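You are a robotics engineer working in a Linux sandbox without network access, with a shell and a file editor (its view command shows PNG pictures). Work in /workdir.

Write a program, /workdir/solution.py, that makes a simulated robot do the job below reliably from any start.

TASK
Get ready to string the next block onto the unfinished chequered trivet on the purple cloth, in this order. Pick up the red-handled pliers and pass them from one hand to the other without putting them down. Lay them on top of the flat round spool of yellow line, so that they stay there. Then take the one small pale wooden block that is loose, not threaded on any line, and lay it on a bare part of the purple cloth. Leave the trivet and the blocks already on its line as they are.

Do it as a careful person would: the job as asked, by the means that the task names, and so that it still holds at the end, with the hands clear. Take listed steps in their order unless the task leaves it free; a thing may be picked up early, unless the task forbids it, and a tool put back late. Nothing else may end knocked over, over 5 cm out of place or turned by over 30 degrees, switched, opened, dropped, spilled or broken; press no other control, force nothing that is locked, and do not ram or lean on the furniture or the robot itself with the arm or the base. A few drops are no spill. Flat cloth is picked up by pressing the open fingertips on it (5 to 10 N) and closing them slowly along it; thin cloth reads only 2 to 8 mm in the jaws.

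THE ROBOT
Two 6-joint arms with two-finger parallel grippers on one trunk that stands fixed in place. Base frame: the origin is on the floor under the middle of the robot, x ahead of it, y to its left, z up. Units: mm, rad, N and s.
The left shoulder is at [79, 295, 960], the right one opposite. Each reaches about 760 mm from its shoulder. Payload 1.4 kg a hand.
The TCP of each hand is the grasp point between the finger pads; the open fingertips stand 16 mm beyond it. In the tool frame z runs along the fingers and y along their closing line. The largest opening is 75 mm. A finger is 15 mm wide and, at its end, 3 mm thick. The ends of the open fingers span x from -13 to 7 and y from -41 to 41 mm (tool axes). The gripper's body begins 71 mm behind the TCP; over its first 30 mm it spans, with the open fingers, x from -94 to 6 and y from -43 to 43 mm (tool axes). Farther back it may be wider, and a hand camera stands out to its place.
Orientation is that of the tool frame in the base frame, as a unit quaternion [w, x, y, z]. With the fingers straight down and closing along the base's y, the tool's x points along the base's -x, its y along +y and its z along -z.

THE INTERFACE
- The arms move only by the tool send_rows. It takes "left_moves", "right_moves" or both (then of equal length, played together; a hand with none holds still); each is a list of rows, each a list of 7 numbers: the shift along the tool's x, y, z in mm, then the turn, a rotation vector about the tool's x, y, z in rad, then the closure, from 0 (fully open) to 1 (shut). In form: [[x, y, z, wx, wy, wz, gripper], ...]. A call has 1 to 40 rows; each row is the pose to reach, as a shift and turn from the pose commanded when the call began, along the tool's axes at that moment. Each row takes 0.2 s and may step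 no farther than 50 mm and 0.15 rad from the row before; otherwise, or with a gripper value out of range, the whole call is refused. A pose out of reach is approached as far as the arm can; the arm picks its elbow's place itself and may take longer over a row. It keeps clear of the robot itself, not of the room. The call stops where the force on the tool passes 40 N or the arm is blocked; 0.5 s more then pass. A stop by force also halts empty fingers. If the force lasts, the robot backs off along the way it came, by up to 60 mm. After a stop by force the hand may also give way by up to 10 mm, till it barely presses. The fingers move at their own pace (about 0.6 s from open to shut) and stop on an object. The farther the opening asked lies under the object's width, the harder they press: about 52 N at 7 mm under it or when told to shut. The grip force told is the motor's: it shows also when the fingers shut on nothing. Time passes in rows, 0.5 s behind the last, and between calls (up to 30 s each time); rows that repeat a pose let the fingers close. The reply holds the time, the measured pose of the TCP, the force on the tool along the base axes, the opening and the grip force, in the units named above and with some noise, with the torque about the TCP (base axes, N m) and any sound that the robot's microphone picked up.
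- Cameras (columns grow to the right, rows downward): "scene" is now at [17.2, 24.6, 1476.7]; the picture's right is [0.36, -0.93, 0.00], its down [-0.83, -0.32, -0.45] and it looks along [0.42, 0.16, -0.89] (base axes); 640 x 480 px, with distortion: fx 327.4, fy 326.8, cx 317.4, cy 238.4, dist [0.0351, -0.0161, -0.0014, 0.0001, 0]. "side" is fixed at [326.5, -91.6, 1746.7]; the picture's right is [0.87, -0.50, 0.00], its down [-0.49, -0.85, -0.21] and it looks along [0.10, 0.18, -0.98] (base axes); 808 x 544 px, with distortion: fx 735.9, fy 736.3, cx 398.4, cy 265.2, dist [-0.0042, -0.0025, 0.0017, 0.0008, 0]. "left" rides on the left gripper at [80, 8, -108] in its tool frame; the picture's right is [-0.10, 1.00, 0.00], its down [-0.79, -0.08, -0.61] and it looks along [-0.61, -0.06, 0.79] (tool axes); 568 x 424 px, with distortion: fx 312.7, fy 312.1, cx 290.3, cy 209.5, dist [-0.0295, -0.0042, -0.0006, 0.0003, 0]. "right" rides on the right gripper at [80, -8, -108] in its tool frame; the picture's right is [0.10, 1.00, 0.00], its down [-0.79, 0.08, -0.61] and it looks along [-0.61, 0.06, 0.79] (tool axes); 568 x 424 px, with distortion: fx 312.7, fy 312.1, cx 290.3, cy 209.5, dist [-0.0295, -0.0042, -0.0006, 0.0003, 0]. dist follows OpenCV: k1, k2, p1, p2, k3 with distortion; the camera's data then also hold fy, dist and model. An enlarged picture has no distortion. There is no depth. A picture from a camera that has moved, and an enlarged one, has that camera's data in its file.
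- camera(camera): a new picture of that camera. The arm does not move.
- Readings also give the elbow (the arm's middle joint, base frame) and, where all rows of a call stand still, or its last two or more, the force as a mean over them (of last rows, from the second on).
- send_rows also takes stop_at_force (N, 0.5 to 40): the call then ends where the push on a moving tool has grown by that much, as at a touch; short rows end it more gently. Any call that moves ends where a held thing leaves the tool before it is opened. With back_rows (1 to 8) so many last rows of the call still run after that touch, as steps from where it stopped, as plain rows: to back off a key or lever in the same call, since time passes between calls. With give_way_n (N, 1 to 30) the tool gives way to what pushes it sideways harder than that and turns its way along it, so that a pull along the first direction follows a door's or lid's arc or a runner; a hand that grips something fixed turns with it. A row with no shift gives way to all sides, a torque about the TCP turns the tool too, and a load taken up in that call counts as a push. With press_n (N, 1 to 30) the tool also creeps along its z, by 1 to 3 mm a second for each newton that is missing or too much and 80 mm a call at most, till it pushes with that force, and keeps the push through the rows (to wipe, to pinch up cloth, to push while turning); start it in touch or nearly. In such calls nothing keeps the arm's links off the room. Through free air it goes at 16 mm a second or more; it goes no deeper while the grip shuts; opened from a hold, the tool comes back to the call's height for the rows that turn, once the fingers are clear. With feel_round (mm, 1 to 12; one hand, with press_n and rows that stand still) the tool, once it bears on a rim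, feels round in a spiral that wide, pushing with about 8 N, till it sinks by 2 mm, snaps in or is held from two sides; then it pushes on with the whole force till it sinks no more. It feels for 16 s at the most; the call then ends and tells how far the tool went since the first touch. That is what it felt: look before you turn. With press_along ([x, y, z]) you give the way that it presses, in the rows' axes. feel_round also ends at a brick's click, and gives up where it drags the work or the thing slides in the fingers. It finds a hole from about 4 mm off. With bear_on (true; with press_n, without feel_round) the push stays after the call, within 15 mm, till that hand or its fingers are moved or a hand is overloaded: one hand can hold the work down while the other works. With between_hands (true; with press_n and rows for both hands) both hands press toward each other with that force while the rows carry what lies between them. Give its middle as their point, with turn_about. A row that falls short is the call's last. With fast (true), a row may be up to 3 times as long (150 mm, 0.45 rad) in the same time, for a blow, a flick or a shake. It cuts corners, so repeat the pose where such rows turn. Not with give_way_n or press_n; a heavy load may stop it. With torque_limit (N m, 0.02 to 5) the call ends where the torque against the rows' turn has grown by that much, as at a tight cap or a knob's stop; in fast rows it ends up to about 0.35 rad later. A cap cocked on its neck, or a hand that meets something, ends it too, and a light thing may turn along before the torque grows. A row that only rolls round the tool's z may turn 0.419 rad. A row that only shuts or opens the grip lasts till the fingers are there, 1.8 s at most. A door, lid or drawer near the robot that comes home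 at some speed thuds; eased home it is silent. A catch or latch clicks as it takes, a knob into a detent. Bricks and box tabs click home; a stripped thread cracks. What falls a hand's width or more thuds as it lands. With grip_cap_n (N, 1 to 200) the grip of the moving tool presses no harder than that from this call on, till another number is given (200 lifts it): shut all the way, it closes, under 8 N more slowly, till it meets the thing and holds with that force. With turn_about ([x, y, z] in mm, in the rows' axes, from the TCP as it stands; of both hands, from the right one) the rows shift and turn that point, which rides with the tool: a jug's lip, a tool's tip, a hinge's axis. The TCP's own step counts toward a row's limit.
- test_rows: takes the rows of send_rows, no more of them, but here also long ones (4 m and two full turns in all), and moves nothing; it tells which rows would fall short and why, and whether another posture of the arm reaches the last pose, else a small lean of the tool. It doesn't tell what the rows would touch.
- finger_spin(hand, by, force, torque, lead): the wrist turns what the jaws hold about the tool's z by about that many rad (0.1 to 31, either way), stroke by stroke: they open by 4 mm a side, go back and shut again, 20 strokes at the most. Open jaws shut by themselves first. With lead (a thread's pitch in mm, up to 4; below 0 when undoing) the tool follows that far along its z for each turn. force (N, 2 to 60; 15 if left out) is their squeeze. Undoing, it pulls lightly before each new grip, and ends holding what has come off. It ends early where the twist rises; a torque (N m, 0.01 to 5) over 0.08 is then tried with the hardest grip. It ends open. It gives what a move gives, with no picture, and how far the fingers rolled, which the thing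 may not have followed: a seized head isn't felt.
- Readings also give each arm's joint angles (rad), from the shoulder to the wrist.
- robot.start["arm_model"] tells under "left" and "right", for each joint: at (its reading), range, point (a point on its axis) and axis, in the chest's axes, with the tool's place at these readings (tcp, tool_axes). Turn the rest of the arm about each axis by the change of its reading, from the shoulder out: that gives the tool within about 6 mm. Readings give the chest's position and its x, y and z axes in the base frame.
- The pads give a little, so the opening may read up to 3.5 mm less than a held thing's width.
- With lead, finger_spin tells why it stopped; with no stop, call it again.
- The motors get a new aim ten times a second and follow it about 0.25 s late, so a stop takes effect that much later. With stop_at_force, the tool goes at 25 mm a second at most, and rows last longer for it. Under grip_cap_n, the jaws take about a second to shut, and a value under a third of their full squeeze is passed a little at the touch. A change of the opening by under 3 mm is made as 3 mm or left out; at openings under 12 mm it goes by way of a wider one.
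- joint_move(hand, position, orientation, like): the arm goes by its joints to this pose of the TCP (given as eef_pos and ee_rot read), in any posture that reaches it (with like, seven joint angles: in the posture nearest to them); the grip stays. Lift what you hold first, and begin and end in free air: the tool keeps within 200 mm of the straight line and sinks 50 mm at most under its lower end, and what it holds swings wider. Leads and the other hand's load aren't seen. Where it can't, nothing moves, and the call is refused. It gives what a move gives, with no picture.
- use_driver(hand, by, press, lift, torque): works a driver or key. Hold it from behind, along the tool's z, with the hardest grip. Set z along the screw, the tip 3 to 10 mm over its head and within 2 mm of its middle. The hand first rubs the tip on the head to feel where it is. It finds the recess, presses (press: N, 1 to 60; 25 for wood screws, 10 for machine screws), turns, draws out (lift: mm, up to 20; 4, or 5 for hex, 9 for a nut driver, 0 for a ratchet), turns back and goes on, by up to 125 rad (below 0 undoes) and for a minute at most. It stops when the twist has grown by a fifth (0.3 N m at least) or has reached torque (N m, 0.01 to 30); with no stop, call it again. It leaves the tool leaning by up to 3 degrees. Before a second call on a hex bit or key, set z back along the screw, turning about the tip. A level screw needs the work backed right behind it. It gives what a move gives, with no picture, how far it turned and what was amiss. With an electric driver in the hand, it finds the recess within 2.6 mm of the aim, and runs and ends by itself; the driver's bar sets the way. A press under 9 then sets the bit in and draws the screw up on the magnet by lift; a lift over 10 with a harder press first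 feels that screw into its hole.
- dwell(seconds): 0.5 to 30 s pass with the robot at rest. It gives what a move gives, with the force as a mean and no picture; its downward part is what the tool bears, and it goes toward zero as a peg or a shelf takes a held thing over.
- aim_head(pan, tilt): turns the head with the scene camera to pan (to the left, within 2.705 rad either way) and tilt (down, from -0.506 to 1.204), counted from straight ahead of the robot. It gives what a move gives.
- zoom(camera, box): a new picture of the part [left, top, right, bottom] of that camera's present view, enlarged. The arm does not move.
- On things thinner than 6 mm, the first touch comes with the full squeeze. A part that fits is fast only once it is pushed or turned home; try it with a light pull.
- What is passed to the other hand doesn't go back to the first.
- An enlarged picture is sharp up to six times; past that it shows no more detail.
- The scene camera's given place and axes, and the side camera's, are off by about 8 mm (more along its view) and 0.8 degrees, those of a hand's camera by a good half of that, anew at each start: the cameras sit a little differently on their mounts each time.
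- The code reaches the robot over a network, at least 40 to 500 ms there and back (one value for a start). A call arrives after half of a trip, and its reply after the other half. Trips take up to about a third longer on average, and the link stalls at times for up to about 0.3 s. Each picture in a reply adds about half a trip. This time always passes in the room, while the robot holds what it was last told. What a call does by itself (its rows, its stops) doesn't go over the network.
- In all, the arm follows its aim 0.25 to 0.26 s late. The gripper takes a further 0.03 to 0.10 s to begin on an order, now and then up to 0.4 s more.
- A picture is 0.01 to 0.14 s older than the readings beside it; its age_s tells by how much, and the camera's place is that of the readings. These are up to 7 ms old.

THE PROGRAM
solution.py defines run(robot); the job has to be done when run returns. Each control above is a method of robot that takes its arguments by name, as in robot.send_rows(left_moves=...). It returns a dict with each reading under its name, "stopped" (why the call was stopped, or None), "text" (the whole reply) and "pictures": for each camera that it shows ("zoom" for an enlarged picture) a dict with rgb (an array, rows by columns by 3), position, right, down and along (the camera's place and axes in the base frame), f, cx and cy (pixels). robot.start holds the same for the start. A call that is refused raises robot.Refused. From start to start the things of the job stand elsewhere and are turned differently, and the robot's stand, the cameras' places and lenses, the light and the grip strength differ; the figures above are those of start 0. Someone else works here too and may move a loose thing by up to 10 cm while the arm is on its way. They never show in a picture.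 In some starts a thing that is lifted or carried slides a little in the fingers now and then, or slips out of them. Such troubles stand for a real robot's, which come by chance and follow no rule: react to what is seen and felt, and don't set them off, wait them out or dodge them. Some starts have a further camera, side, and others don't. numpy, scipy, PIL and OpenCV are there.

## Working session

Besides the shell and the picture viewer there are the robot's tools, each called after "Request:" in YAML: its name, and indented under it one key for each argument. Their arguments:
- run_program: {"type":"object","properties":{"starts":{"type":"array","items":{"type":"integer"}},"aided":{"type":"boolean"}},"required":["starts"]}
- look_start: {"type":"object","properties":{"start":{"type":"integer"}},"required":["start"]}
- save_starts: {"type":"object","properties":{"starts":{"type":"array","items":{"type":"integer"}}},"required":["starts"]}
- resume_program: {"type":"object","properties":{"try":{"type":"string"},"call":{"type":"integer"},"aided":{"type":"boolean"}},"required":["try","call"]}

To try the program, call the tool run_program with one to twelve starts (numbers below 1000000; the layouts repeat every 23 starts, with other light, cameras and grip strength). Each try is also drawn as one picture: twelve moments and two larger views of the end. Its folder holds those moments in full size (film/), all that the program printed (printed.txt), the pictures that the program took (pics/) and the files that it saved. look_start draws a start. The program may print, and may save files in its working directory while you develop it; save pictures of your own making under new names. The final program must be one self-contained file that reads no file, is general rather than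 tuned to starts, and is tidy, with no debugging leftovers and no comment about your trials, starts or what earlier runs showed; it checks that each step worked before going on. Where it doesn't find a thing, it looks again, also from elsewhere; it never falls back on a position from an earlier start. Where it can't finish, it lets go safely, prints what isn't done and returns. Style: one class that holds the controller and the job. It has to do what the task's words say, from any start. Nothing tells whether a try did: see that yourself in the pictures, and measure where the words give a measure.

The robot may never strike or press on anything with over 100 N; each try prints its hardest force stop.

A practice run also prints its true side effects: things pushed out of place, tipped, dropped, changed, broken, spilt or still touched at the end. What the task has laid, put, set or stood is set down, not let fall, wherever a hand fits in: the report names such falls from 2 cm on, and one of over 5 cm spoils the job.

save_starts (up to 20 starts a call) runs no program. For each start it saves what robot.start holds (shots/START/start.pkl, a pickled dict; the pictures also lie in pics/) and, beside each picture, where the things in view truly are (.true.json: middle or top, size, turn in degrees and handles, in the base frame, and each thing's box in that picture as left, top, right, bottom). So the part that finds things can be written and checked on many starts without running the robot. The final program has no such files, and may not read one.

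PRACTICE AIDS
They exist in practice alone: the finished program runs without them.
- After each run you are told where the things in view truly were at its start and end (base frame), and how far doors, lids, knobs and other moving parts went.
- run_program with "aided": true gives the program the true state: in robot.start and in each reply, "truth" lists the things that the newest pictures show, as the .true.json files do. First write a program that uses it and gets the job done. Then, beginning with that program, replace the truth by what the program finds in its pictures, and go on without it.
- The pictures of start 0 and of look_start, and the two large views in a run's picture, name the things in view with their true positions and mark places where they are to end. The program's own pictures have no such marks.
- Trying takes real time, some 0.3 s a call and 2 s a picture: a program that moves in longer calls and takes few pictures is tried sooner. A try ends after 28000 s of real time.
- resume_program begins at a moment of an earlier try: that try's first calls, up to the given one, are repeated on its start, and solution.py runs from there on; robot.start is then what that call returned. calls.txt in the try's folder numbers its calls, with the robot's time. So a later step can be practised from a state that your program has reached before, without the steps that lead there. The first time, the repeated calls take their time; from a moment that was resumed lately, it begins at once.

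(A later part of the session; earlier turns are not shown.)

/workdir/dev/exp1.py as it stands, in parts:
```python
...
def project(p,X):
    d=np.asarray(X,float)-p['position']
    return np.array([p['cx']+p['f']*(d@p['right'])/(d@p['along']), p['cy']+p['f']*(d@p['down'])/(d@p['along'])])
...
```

View /workdir/dev/m1.png

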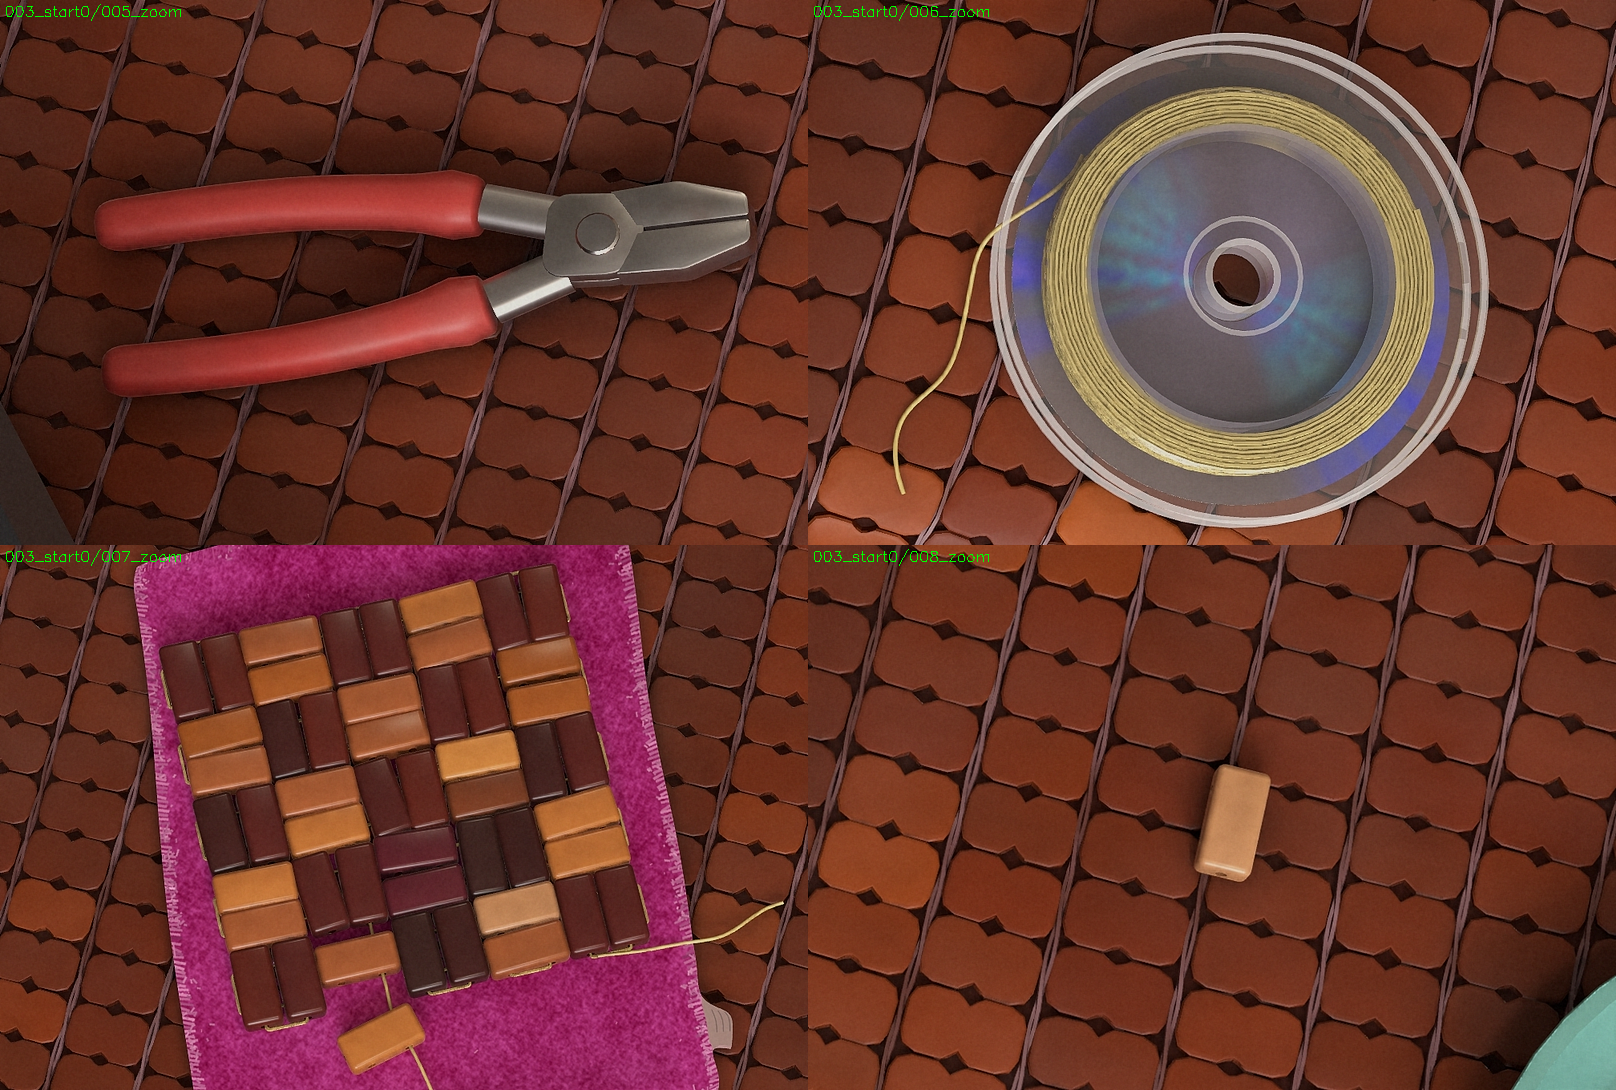

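View /workdir/dev/m2.png

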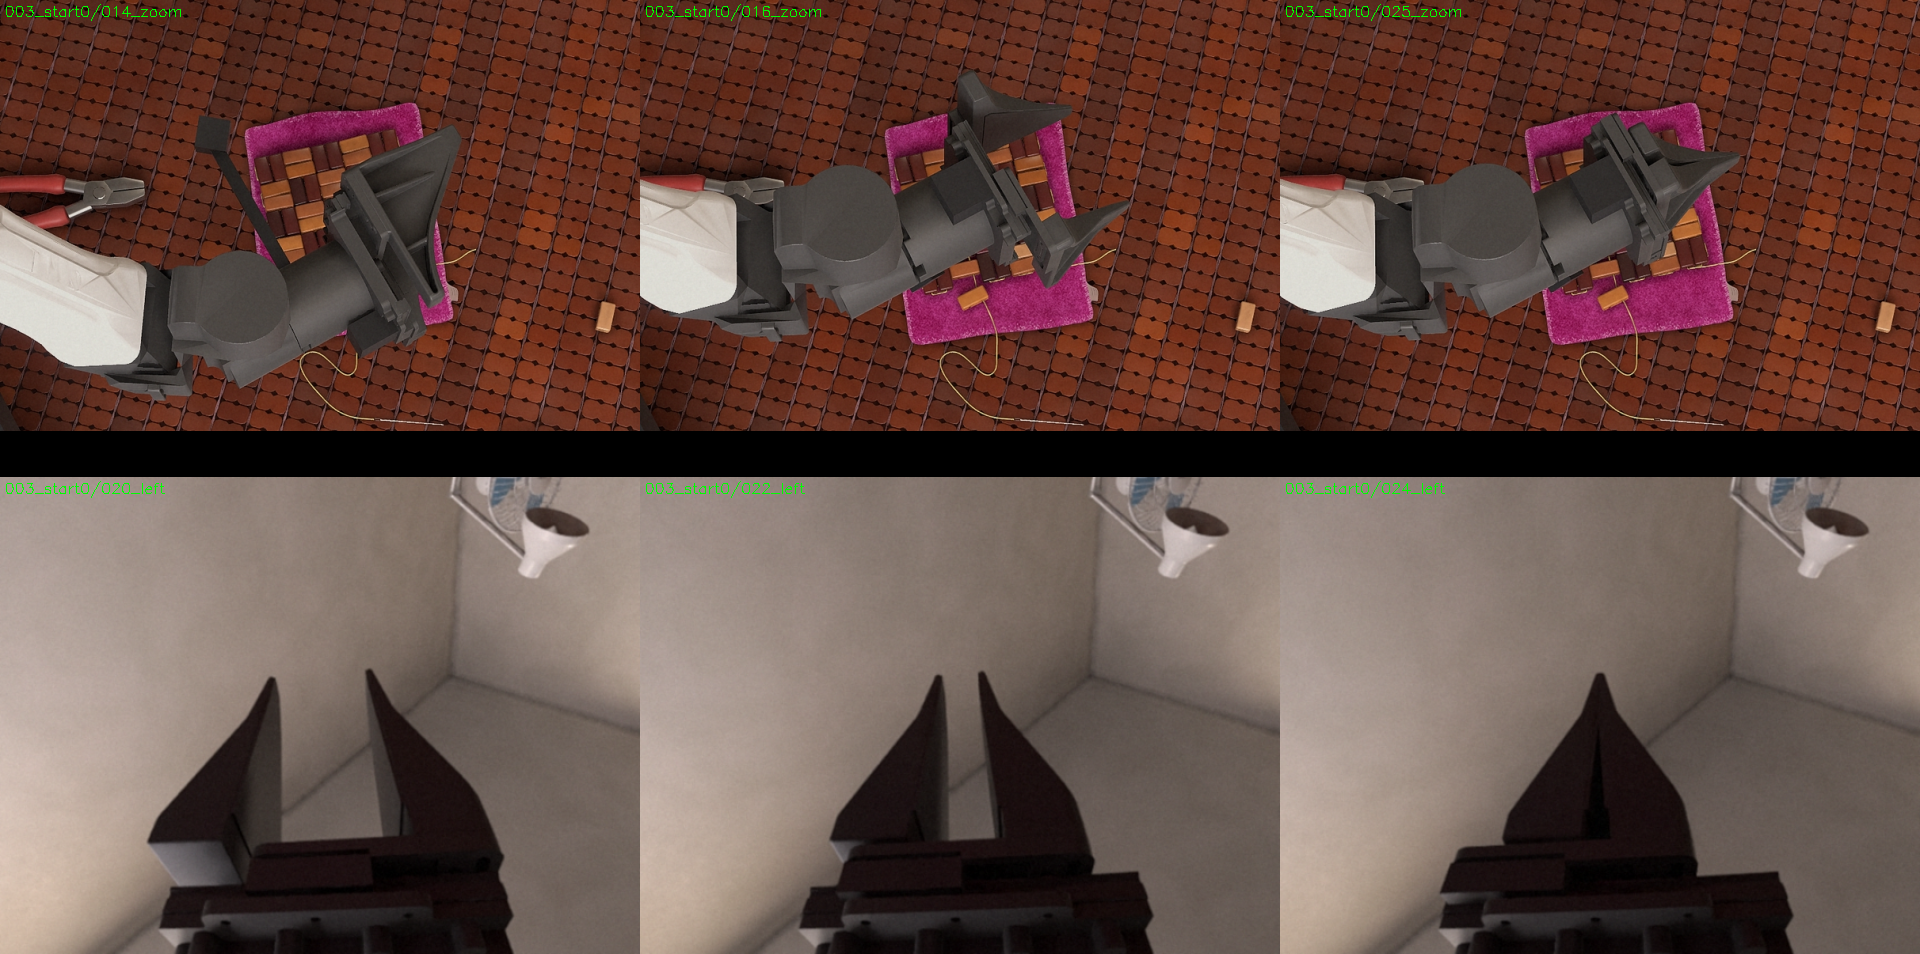

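```bash
cd /workdir; cat > dev/rect.py <<'E'
import json,cv2,numpy as np
def load(path):
    p=json.load(open(path+'.json'))
    for k in ('position','right','down','along'): p[k]=np.array(p[k])
    p['rgb']=cv2.imread(path+'.png')[...,::-1].copy()
    return p
def proj(p,X):
    d=np.asarray(X,float)-p['position']
    z=d@p['along']; x=(d@p['right'])/z; y=(d@p['down'])/z
    if 'dist' in p:
        k1,k2,p1,p2,k3=p['dist']; r2=x*x+y*y; f=1+k1*r2+k2*r2*r2+k3*r2**3
        x,y=x*f+2*p1*x*y+p2*(r2+2*x*x), y*f+p1*(r2+2*y*y)+2*p2*x*y
    return np.stack([p['cx']+p['f']*x,p['cy']+p.get('fy',p['f'])*y],-1)
def plane(p,o,a,b,ra,rb,s,grid=10):
    A,B=np.meshgrid(np.arange(ra[0],ra[1],1/s),np.arange(rb[0],rb[1],1/s))
    u=proj(p,np.array(o)+A[...,None]*np.array(a)+B[...,None]*np.array(b)).astype(np.float32)
    im=cv2.remap(p['rgb'][...,::-1].copy(),u[...,0],u[...,1],cv2.INTER_CUBIC)
    if grid:
        im=(255*(im/255.)**0.7).astype(np.uint8)
        for x in range(ra[0],ra[1],grid):
            for y in range(rb[0],rb[1],grid):
                cv2.circle(im,(int((x-ra[0])*s),int((y-rb[0])*s)),1,(0,255,0) if x and y else (0,255,255),-1)
            if x%20==0: cv2.putText(im,str(x),(int((x-ra[0])*s),12),0,0.4,(255,255,0),1)
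        for y in range(rb[0],rb[1],grid):
            if y%20==0: cv2.putText(im,str(y),(0,int((y-rb[0])*s)),0,0.4,(255,255,0),1)
    return im
if __name__=='__main__':
    P='runs/003_start0/pics/'
    a=plane(load(P+'014_zoom'),[517.4,152.2,997.4],[1,0,0],[0,1,0],(-300,40),(-130,120),2.6)
    b=plane(load(P+'016_zoom'),[524.4,146.4,1030],[1,0,0],[0,1,0],(-300,40),(-130,120),2.6)
    t=np.radians(-23)
    c=plane(load(P+'005_zoom'),[269,356,768],[np.cos(t),np.sin(t),0],[np.sin(t),-np.cos(t),0],(-100,100),(-50,50),6)
    top=np.hstack([a,b]); c=np.pad(c,((0,0),(0,top.shape[1]-c.shape[1]),(0,0)))
    cv2.imwrite('dev/m1.png',np.vstack([top,c]))
E
python3 dev/rect.py
```

```text
(no output)
```

View /workdir/dev/m1.png

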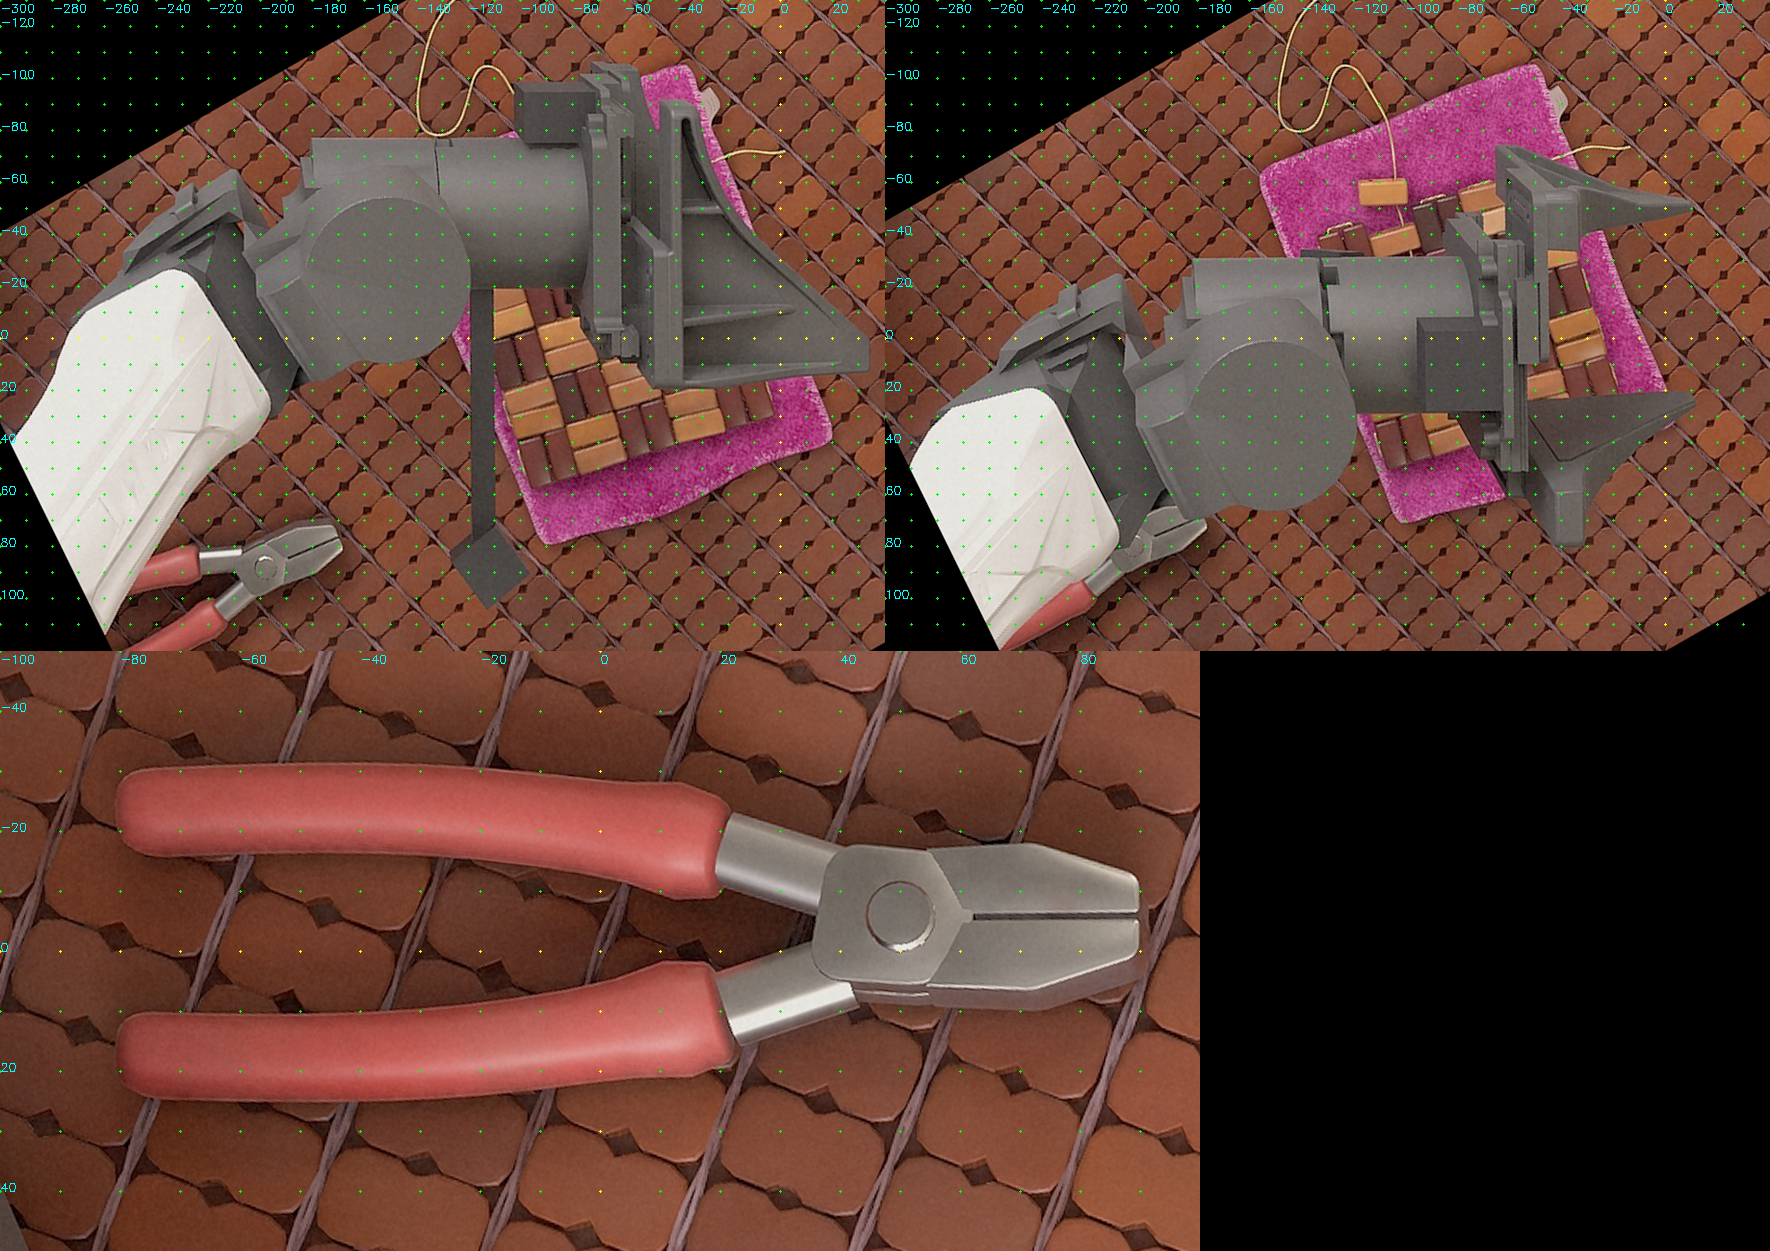

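```bash
cd /workdir; cat > dev/kin.py <<'E'
import numpy as np
from scipy.spatial.transform import Rotation as Rot
LO=np.array([-2.583,-1.536,0.035,-1.536,0.035,-2.059]); HI=np.array([3.019,2.059,3.054,1.536,3.107,2.059])
L1,L2,L4,L5,OFF,BEND=264.0,252.2,74.0,166.3,44.0,0.2402
def Rz(a): return Rot.from_euler('z',a).as_matrix()
def Ry(a): return Rot.from_euler('y',a).as_matrix()
def Rx(a): return Rot.from_euler('x',a).as_matrix()
def down(yaw=0,tilt=0,inc=0): return Rz(yaw)@Rx(inc)@Ry(-tilt)@np.diag([-1.,1,-1])
def ik(h,p,R):
    s=1 if h=='left' else -1
    W=np.asarray(p,float)-OFF*R[:,0]-L5*R[:,2]-[60,300*s,960]
    psi=np.arctan2(W[1],W[0]); er=np.array([np.cos(psi),np.sin(psi),0]); el=np.array([-er[1],er[0],0])
    z=R[:,2]; dl=np.arcsin(np.clip(z@el,-1,1)); a=np.arctan2(z@er,z[2])%(2*np.pi)
    r=W@er-20-L4*np.sin(a); hh=W[2]-L4*np.cos(a); D=np.hypot(r,hh)
    b=np.arccos(np.clip((D*D-L1*L1-L2*L2)/(2*L1*L2),-1,1))
    q1=np.arctan2(r,hh)-np.arctan2(L2*np.sin(b),L1+L2*np.cos(b)); q3=b+BEND
    x0=np.cos(a)*er-np.sin(a)*np.array([0,0,1.]); y0=np.cross(z,x0)
    roll=np.arctan2(R[:,0]@y0,R[:,0]@x0)
    return np.array([-s*psi,q1,q3,a-q1-q3,np.pi/2+s*dl,-s*roll]),L1+L2-D
def fk(h,q):
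    s=1 if h=='left' else -1
    psi=-s*q[0]; er=np.array([np.cos(psi),np.sin(psi),0]); el=np.array([-er[1],er[0],0]); ez=np.array([0,0,1.])
    d=lambda a:np.sin(a)*er+np.cos(a)*ez
    S=np.array([60,300*s,960])+20*er; E=S+L1*d(q[1]); J=E+L2*d(q[1]+q[2]-BEND); a=q[1]+q[2]+q[3]; W=J+L4*d(a)
    dl=s*(q[4]-np.pi/2); z=np.cos(dl)*d(a)+np.sin(dl)*el; x0=np.cos(a)*er-np.sin(a)*ez; y0=np.cross(z,x0); r=-s*q[5]
    x=np.cos(r)*x0+np.sin(r)*y0; R=np.stack([x,np.cross(z,x),z],1)
    return W+L5*z+OFF*x,R,(S,E,J,W)
def margin(q): return min((q-LO).min(),(HI-q).min())
if __name__=='__main__':
    import pickle
    from scipy.spatial.transform import Rotation as Rot
    for s in (0,11,15):
        d=pickle.load(open(f'shots/{s}/start.pkl','rb'))
        for h in('left','right'):
            q=np.delete(d[h+'_joint angles'],2); p,R,_=fk(h,q); print(np.round(p-d[h+'_eef_pos'],1),np.round(ik(h,p,R)[0]-q,3))
    # max reach
    cam=np.array([[103,y,-114] for y in(-4,22)]+[[84,y,-99] for y in(-4,22)]+[[90,y,-132] for y in(-4,22)])
    def hull(op):
        w=op/2
        return np.array([[x,sg*(w+t),z] for sg in(-1,1) for x,t,z in((7,30,-55),(-91,10,-52))]+[[-94,y,-71] for y in(-43,43)]+[[6,y,-71] for y in(-43,43)])
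    tips=np.array([[x,y,16] for x in(-8,7) for y in(-8,8)])
    for clear in (10,20,30):
      for inc in (0,10,20):
        best={}
        for yaw in np.radians(np.arange(-180,180,5)):
            for tilt in np.radians(np.arange(-45,70,2.5)):
              for sg in ((1,-1) if inc else (1,)):
                R=down(yaw,tilt,np.radians(inc)*sg)
                z=760-(tips@R[2]).min()
                if z+(cam@R[2]).min()<760+clear or z+(hull(35)@R[2]).min()<765: continue
                lo,hi=400,800
                for _ in range(9):
                    m=(lo+hi)/2; q,sl=ik('left',[60+m,300,z],R)
                    if sl>2: lo=m
                    else: hi=m
                q,sl=ik('left',[60+lo,300,z],R)
                if margin(q)>0.03:
                    k=tilt>0
                    if lo>best.get(k,[0])[0]: best[k]=(lo,np.degrees(yaw).round(),np.degrees(tilt).round(),sg,q.round(2))
        print(clear,inc,best)
E
time python3 dev/kin.py
```

```text
[ 0.4 -0.2  0.3] [ 0. -0.  0.  0.  0.  0.]
[ 0.2 -0.3 -0.4] [ 0. -0.  0.  0.  0.  0.]
[-0.1 -0.1  0. ] [ 0.  0. -0.  0.  0.  0.]
[0.3 0.3 0.2] [ 0.  0. -0.  0.  0. -0.]
[-0.1 -0.1 -0.2] [ 0.  0. -0.  0.  0.  0.]
[ 0.4 -0.   0.2] [ 0.  0.  0. -0.  0.  0.]
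10 0 {np.False_: (603.125, np.float64(-120.0), np.float64(-35.0), 1, array([ 0.21,  1.47,  0.44,  1.02,  2.15, -1.95])), np.True_: (689.84375, np.float64(0.0), np.float64(50.0), 1, array([-0.  ,  1.47,  0.42,  0.37,  1.57, -0.  ]))}
10 10 {np.False_: (632.03125, np.float64(-120.0), np.float64(-32.0), 1, array([ 0.18,  1.47,  0.44,  0.87,  2.04, -1.95])), np.True_: (692.96875, np.float64(-15.0), np.float64(50.0), 1, array([-0.  ,  1.47,  0.43,  0.35,  1.48, -0.3 ]))}
10 20 {np.False_: (661.71875, np.float64(-120.0), np.float64(-32.0), 1, array([ 0.16,  1.49,  0.43,  0.69,  1.98, -1.95])), np.True_: (702.34375, np.float64(-25.0), np.float64(50.0), 1, array([ 0.  ,  1.48,  0.44,  0.3 ,  1.45, -0.54]))}
20 0 {np.False_: (603.125, np.float64(-120.0), np.float64(-35.0), 1, array([ 0.21,  1.47,  0.44,  1.02,  2.15, -1.95])), np.True_: (672.65625, np.float64(0.0), np.float64(45.0), 1, array([-0.  ,  1.45,  0.42,  0.49,  1.57, -0.  ]))}
20 10 {np.False_: (632.03125, np.float64(-120.0), np.float64(-32.0), 1, array([ 0.18,  1.47,  0.44,  0.87,  2.04, -1.95])), np.True_: (676.5625, np.float64(-20.0), np.float64(45.0), 1, array([-0.01,  1.45,  0.42,  0.48,  1.44, -0.37]))}
20 20 {np.False_: (661.71875, np.float64(-120.0), np.float64(-32.0), 1, array([ 0.16,  1.49,  0.43,  0.69,  1.98, -1.95])), np.True_: (689.0625, np.float64(-30.0), np.float64(45.0), 1, array([ 0.  ,  1.47,  0.43,  0.41,  1.43, -0.6 ]))}
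30 0 {np.False_: (603.125, np.float64(-120.0), np.float64(-35.0), 1, array([ 0.21,  1.47,  0.44,  1.02,  2.15, -1.95])), np.True_: (663.28125, np.float64(0.0), np.float64(42.0), 1, array([-0.  ,  1.43,  0.43,  0.54,  1.57, -0.  ]))}
30 10 {np.False_: (632.03125, np.float64(-120.0), np.float64(-32.0), 1, array([ 0.18,  1.47,  0.44,  0.87,  2.04, -1.95])), np.True_: (667.96875, np.float64(-20.0), np.float64(42.0), 1, array([-0.  ,  1.43,  0.43,  0.52,  1.46, -0.38]))}
30 20 {np.False_: (661.71875, np.float64(-120.0), np.float64(-32.0), 1, array([ 0.16,  1.49,  0.43,  0.69,  1.98, -1.95])), np.True_: (682.03125, np.float64(-30.0), np.float64(42.0), 1, array([ 0.01,  1.45,  0.43,  0.46,  1.46, -0.6 ]))}
real	0m20.021s
user	0m20.066s
sys	0m0.064s
```

```bash
cd /workdir; cat > dev/lat1.py <<'E'
import sys; sys.path.insert(0,'dev')
from rect import *
import pickle
from scipy.optimize import minimize
res=[]
for s in range(40):
    d=pickle.load(open(f'shots/{s}/start.pkl','rb')); p=d['pictures']['side']
    im=plane(p,[0,0,760],[1,0,0],[0,1,0],(200,900),(-100,600),1,grid=0).astype(np.float32)
    b,g,r=im[...,0],im[...,1],im[...,2]
    m=((r>1.35*g)&(r>1.5*b)&(r>25)&(b<1.15*g+6)).astype(np.float32)
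    m=(cv2.blur(m,(15,15))>0.6).astype(np.float32)
    L=np.log(r+8); L=(L-cv2.GaussianBlur(L*m,(0,0),12)/(cv2.GaussianBlur(m,(0,0),12)+1e-3))*m
    w=np.outer(np.hanning(700),np.hanning(700))**.5
    F=np.abs(np.fft.fftshift(np.fft.fft2(L*w,(2048,2048))))
    mx=cv2.dilate(F,np.ones((21,21)))
    ys,xs=np.nonzero((F==mx)); o=np.argsort(-F[ys,xs])
    out=[]
    for i in o:
        k=np.array([xs[i]-1024,ys[i]-1024])/2048
        if k[1]<0 or np.hypot(*k)<0.02: continue
        Y,X=np.mgrid[:700,:700]
        if len(out)<(10 if s<2 else 2):
            f=lambda k:-abs(np.exp(-2j*np.pi*k[1]*np.arange(700))@(L*w)@np.exp(-2j*np.pi*k[0]*np.arange(700)))
            k=minimize(f,k,method='Nelder-Mead',options=dict(xatol=1e-6,initial_simplex=[k,k+[3e-4,0],k+[0,3e-4]])).x
            out.append((round(1/np.hypot(*k),2),round(np.degrees(np.arctan2(k[1],k[0])),1),int(F[ys[i],xs[i]])))
    print(s,[tuple(map(float,o)) for o in out])
    if s==18: cv2.imwrite('dev/m1.png',np.hstack([cv2.resize(plane(p,[0,0,760],[1,0,0],[0,1,0],(200,900),(-100,600),1,grid=0),(900,900)),cv2.cvtColor(cv2.resize(np.clip(mx[624:1424,624:1424]*0+cv2.dilate(F,np.ones((5,5)))[624:1424,624:1424]/F.max()*500,0,255).astype(np.uint8),(900,900)),cv2.COLOR_GRAY2BGR)]))
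E
python3 dev/lat1.py
```

```text
0 [(16.93, 45.2, 5472.0), (14.78, 135.2, 3310.0), (8.46, 45.2, 2655.0), (29.4, 135.4, 1874.0), (11.13, 94.1, 1850.0), (11.14, 176.4, 1781.0), (36.88, 26.1, 1686.0), (37.94, 116.6, 1462.0), (5.64, 45.2, 1186.0), (7.35, 15.5, 907.0)]
1 [(16.93, 45.2, 5039.0), (14.73, 135.6, 1940.0), (8.46, 45.2, 1654.0), (29.4, 135.7, 1644.0), (36.29, 30.7, 1548.0), (38.03, 119.2, 1529.0), (11.15, 94.4, 1008.0), (11.08, 176.6, 983.0), (19.15, 136.9, 834.0), (16.42, 59.6, 799.0)]
2 [(16.94, 45.2, 5864.0), (14.8, 135.3, 2481.0)]
3 [(17.06, 44.8, 7565.0), (8.52, 44.8, 3866.0)]
4 [(17.03, 44.1, 5650.0), (8.5, 44.2, 3119.0)]
5 [(17.12, 45.2, 4947.0), (14.95, 135.3, 2716.0)]
6 [(16.98, 44.9, 8117.0), (14.85, 135.1, 4572.0)]
7 [(17.11, 45.1, 4092.0), (36.03, 28.6, 1880.0)]
8 [(16.82, 44.4, 4805.0), (14.75, 134.6, 2819.0)]
9 [(16.91, 44.4, 7584.0), (14.78, 134.4, 4489.0)]
10 [(17.04, 44.9, 8751.0), (8.51, 44.9, 4834.0)]
11 [(16.93, 45.2, 8434.0), (14.83, 135.3, 4726.0)]
12 [(16.99, 45.0, 5529.0), (14.87, 135.2, 2449.0)]
13 [(16.84, 44.9, 6012.0), (14.77, 134.9, 3053.0)]
14 [(17.06, 44.9, 4841.0), (14.9, 135.2, 2455.0)]
15 [(17.17, 179.7, 7044.0), (15.16, 90.7, 3707.0)]
16 [(17.04, 44.8, 6481.0), (14.91, 135.2, 3359.0)]
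17 [(17.06, 45.0, 5791.0), (8.52, 45.1, 2268.0)]
18 [(17.08, 44.8, 7194.0), (14.89, 134.9, 3582.0)]
19 [(17.05, 45.4, 7949.0), (8.52, 45.4, 4299.0)]
20 [(16.82, 44.6, 7662.0), (8.4, 44.7, 3900.0)]
21 [(16.93, 44.4, 6053.0), (14.86, 134.6, 3725.0)]
22 [(17.08, 44.8, 7008.0), (14.9, 134.8, 3379.0)]
23 [(16.92, 45.5, 4246.0), (29.56, 135.8, 1979.0)]
24 [(16.94, 45.3, 7071.0), (14.76, 135.4, 3863.0)]
25 [(17.01, 44.8, 4693.0), (14.88, 135.0, 2765.0)]
26 [(16.95, 44.7, 4905.0), (29.57, 134.8, 1859.0)]
27 [(16.92, 44.8, 7027.0), (8.45, 44.9, 3297.0)]
28 [(17.06, 45.1, 7596.0), (14.9, 135.3, 4379.0)]
29 [(17.13, 45.3, 6986.0), (14.99, 135.4, 3296.0)]
30 [(17.08, 45.1, 6897.0), (14.84, 135.4, 3704.0)]
31 [(16.99, 44.5, 6228.0), (14.85, 134.5, 3484.0)]
32 [(16.98, 44.7, 5508.0), (14.82, 134.9, 3937.0)]
33 [(17.06, 44.7, 4637.0), (14.87, 134.9, 1866.0)]
34 [(17.01, 44.7, 4526.0), (14.89, 135.0, 2072.0)]
35 [(17.18, 44.8, 6424.0), (8.57, 44.8, 3586.0)]
36 [(17.01, 45.0, 6564.0), (8.5, 45.0, 3219.0)]
37 [(17.06, 44.9, 5573.0), (14.94, 135.1, 2751.0)]
38 [(16.76, 179.3, 5443.0), (8.38, 179.3, 2196.0)]
39 [(17.14, 45.2, 8266.0), (14.98, 135.8, 4508.0)]
```

View /workdir/dev/m1.png

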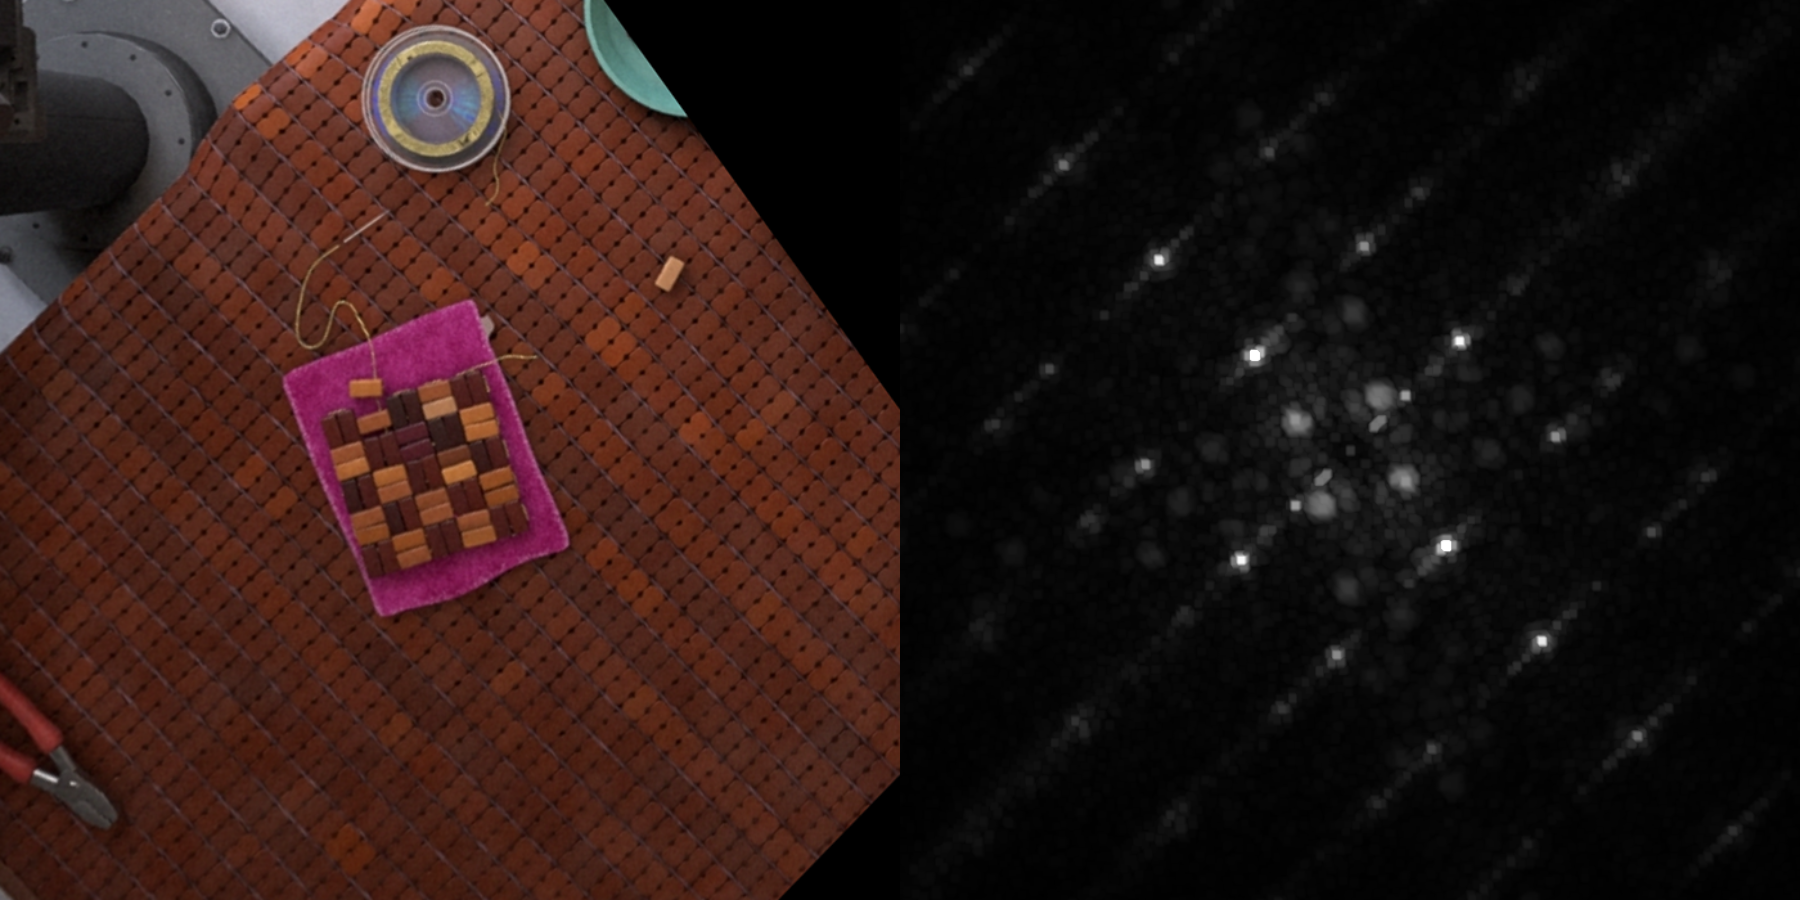

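```bash
cd /workdir; cat > dev/base.py <<'E'
import numpy as np, cv2, os, sys, pickle, time
sys.path.insert(0,'/workdir/dev')
from kin import *
def quat(q): return Rot.from_quat([q[1],q[2],q[3],q[0]]).as_matrix()
class C:
    def __init__(s,robot):
        s.r=robot; s.st=robot.start; s.g={'left':0,'right':0}; s.log=[]
        s.cmd={h:s.pose(h) for h in s.g}
        s.T={t['name']:t for t in robot.start.get('truth',[])}
    def pose(s,h): return np.array(s.st[h+'_eef_pos']),quat(s.st[h+'_ee_rot'])
    def move(s,h,p,R,step=30,quiet=False,hold=0,**kw):
        p0,R0=s.cmd[h]; p=np.array(p,float)
        d=R0.T@(p-p0); w=Rot.from_matrix(R0.T@R).as_rotvec()
        n=min(40-hold,int(max(np.linalg.norm(d)/step,np.linalg.norm(w)/0.12))+1)
        rows=[[*(d*k/n),*(w*k/n),s.g[h]] for k in list(range(1,n+1))+[n]*hold]
        s.st=s.r.send_rows(**{h+'_moves':rows},**kw)
        p1,R1=s.pose(h); s.cmd[h]=(p,R) if not s.st['stopped'] else (p1,R1)
        if not quiet: print(h,s.st['time'],p.round(0),'err',np.round(p1-p,1),np.round(np.degrees(Rot.from_matrix(R1@R.T).as_rotvec()),1),s.st['stopped'],'F',s.st[h+'_contact_force'],s.st[h+'_opening'],s.st[h+'_grip_force'])
    def grip(s,h,g,**kw):
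        s.g[h]=g; s.move(h,*s.cmd[h],**kw)
    def pic(s,cam,tag='',box=None):
        r=s.r.camera(camera=cam) if box is None else s.r.zoom(camera=cam,box=box)
        p=r['pictures'][cam if box is None else 'zoom']
        s.log.append(dict(cam=cam,tag=tag,pic=p,st={k:v for k,v in s.st.items() if k not in('pictures',)},truth=r.get('truth')))
        return p
    def save(s): pickle.dump(s.log,open('log.pkl','wb'))
E
cat > solution.py <<'E'
import sys; sys.path.insert(0,'/workdir/dev')
from base import *
def run(robot):
    c=C(robot); D=np.radians
    c.move('right',[250,-450,980],down(-0.5))
    h='left'
    P=[([400,420,900],0,0),([400,420,860],0,0),([400,420,900],0,0),([450,420,900],0,0),([400,420,900],0,0),([400,470,900],0,0),([400,420,900],0,0),
       ([400,420,900],60,0),([400,420,900],0,0),([400,420,900],-60,0),([400,420,900],0,0),([400,420,900],0,25),([400,420,900],0,0),([400,420,900],0,-20),([400,420,900],0,0),
       ([300,450,860],40,0),([520,450,860],20,10),([640,400,860],10,35),([690,330,850],0,45),([640,150,860],-15,35)]
    for p,y,t in P:
        c.move(h,p,down(D(y),D(t))); c.pic(h,str((p,y,t)))
    c.move(h,[400,420,860],down()); c.grip(h,0.55)
    for z in (820,800,790,786,782,779,776,773,770,767,764,761):
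        c.move(h,[400,420,z],down(),step=10); c.pic(h,'z%d'%z)
    c.move(h,[400,420,900],down()); c.grip(h,0)
    c.move(h,[250,560,980],down(0.8))
    h='right'
    c.move(h,[400,-100,950],down(0.5))
    for p,y,t in [([450,0,900],40,0),([450,0,900],100,0),([450,0,900],-20,0),([540,60,880],35,30),([600,80,860],35,42),([550,-150,880],20,10)]:
        c.move(h,p,down(D(y),D(t))); c.pic(h,str((p,y,t)))
    c.save()
E
```

```text
(no output)
```

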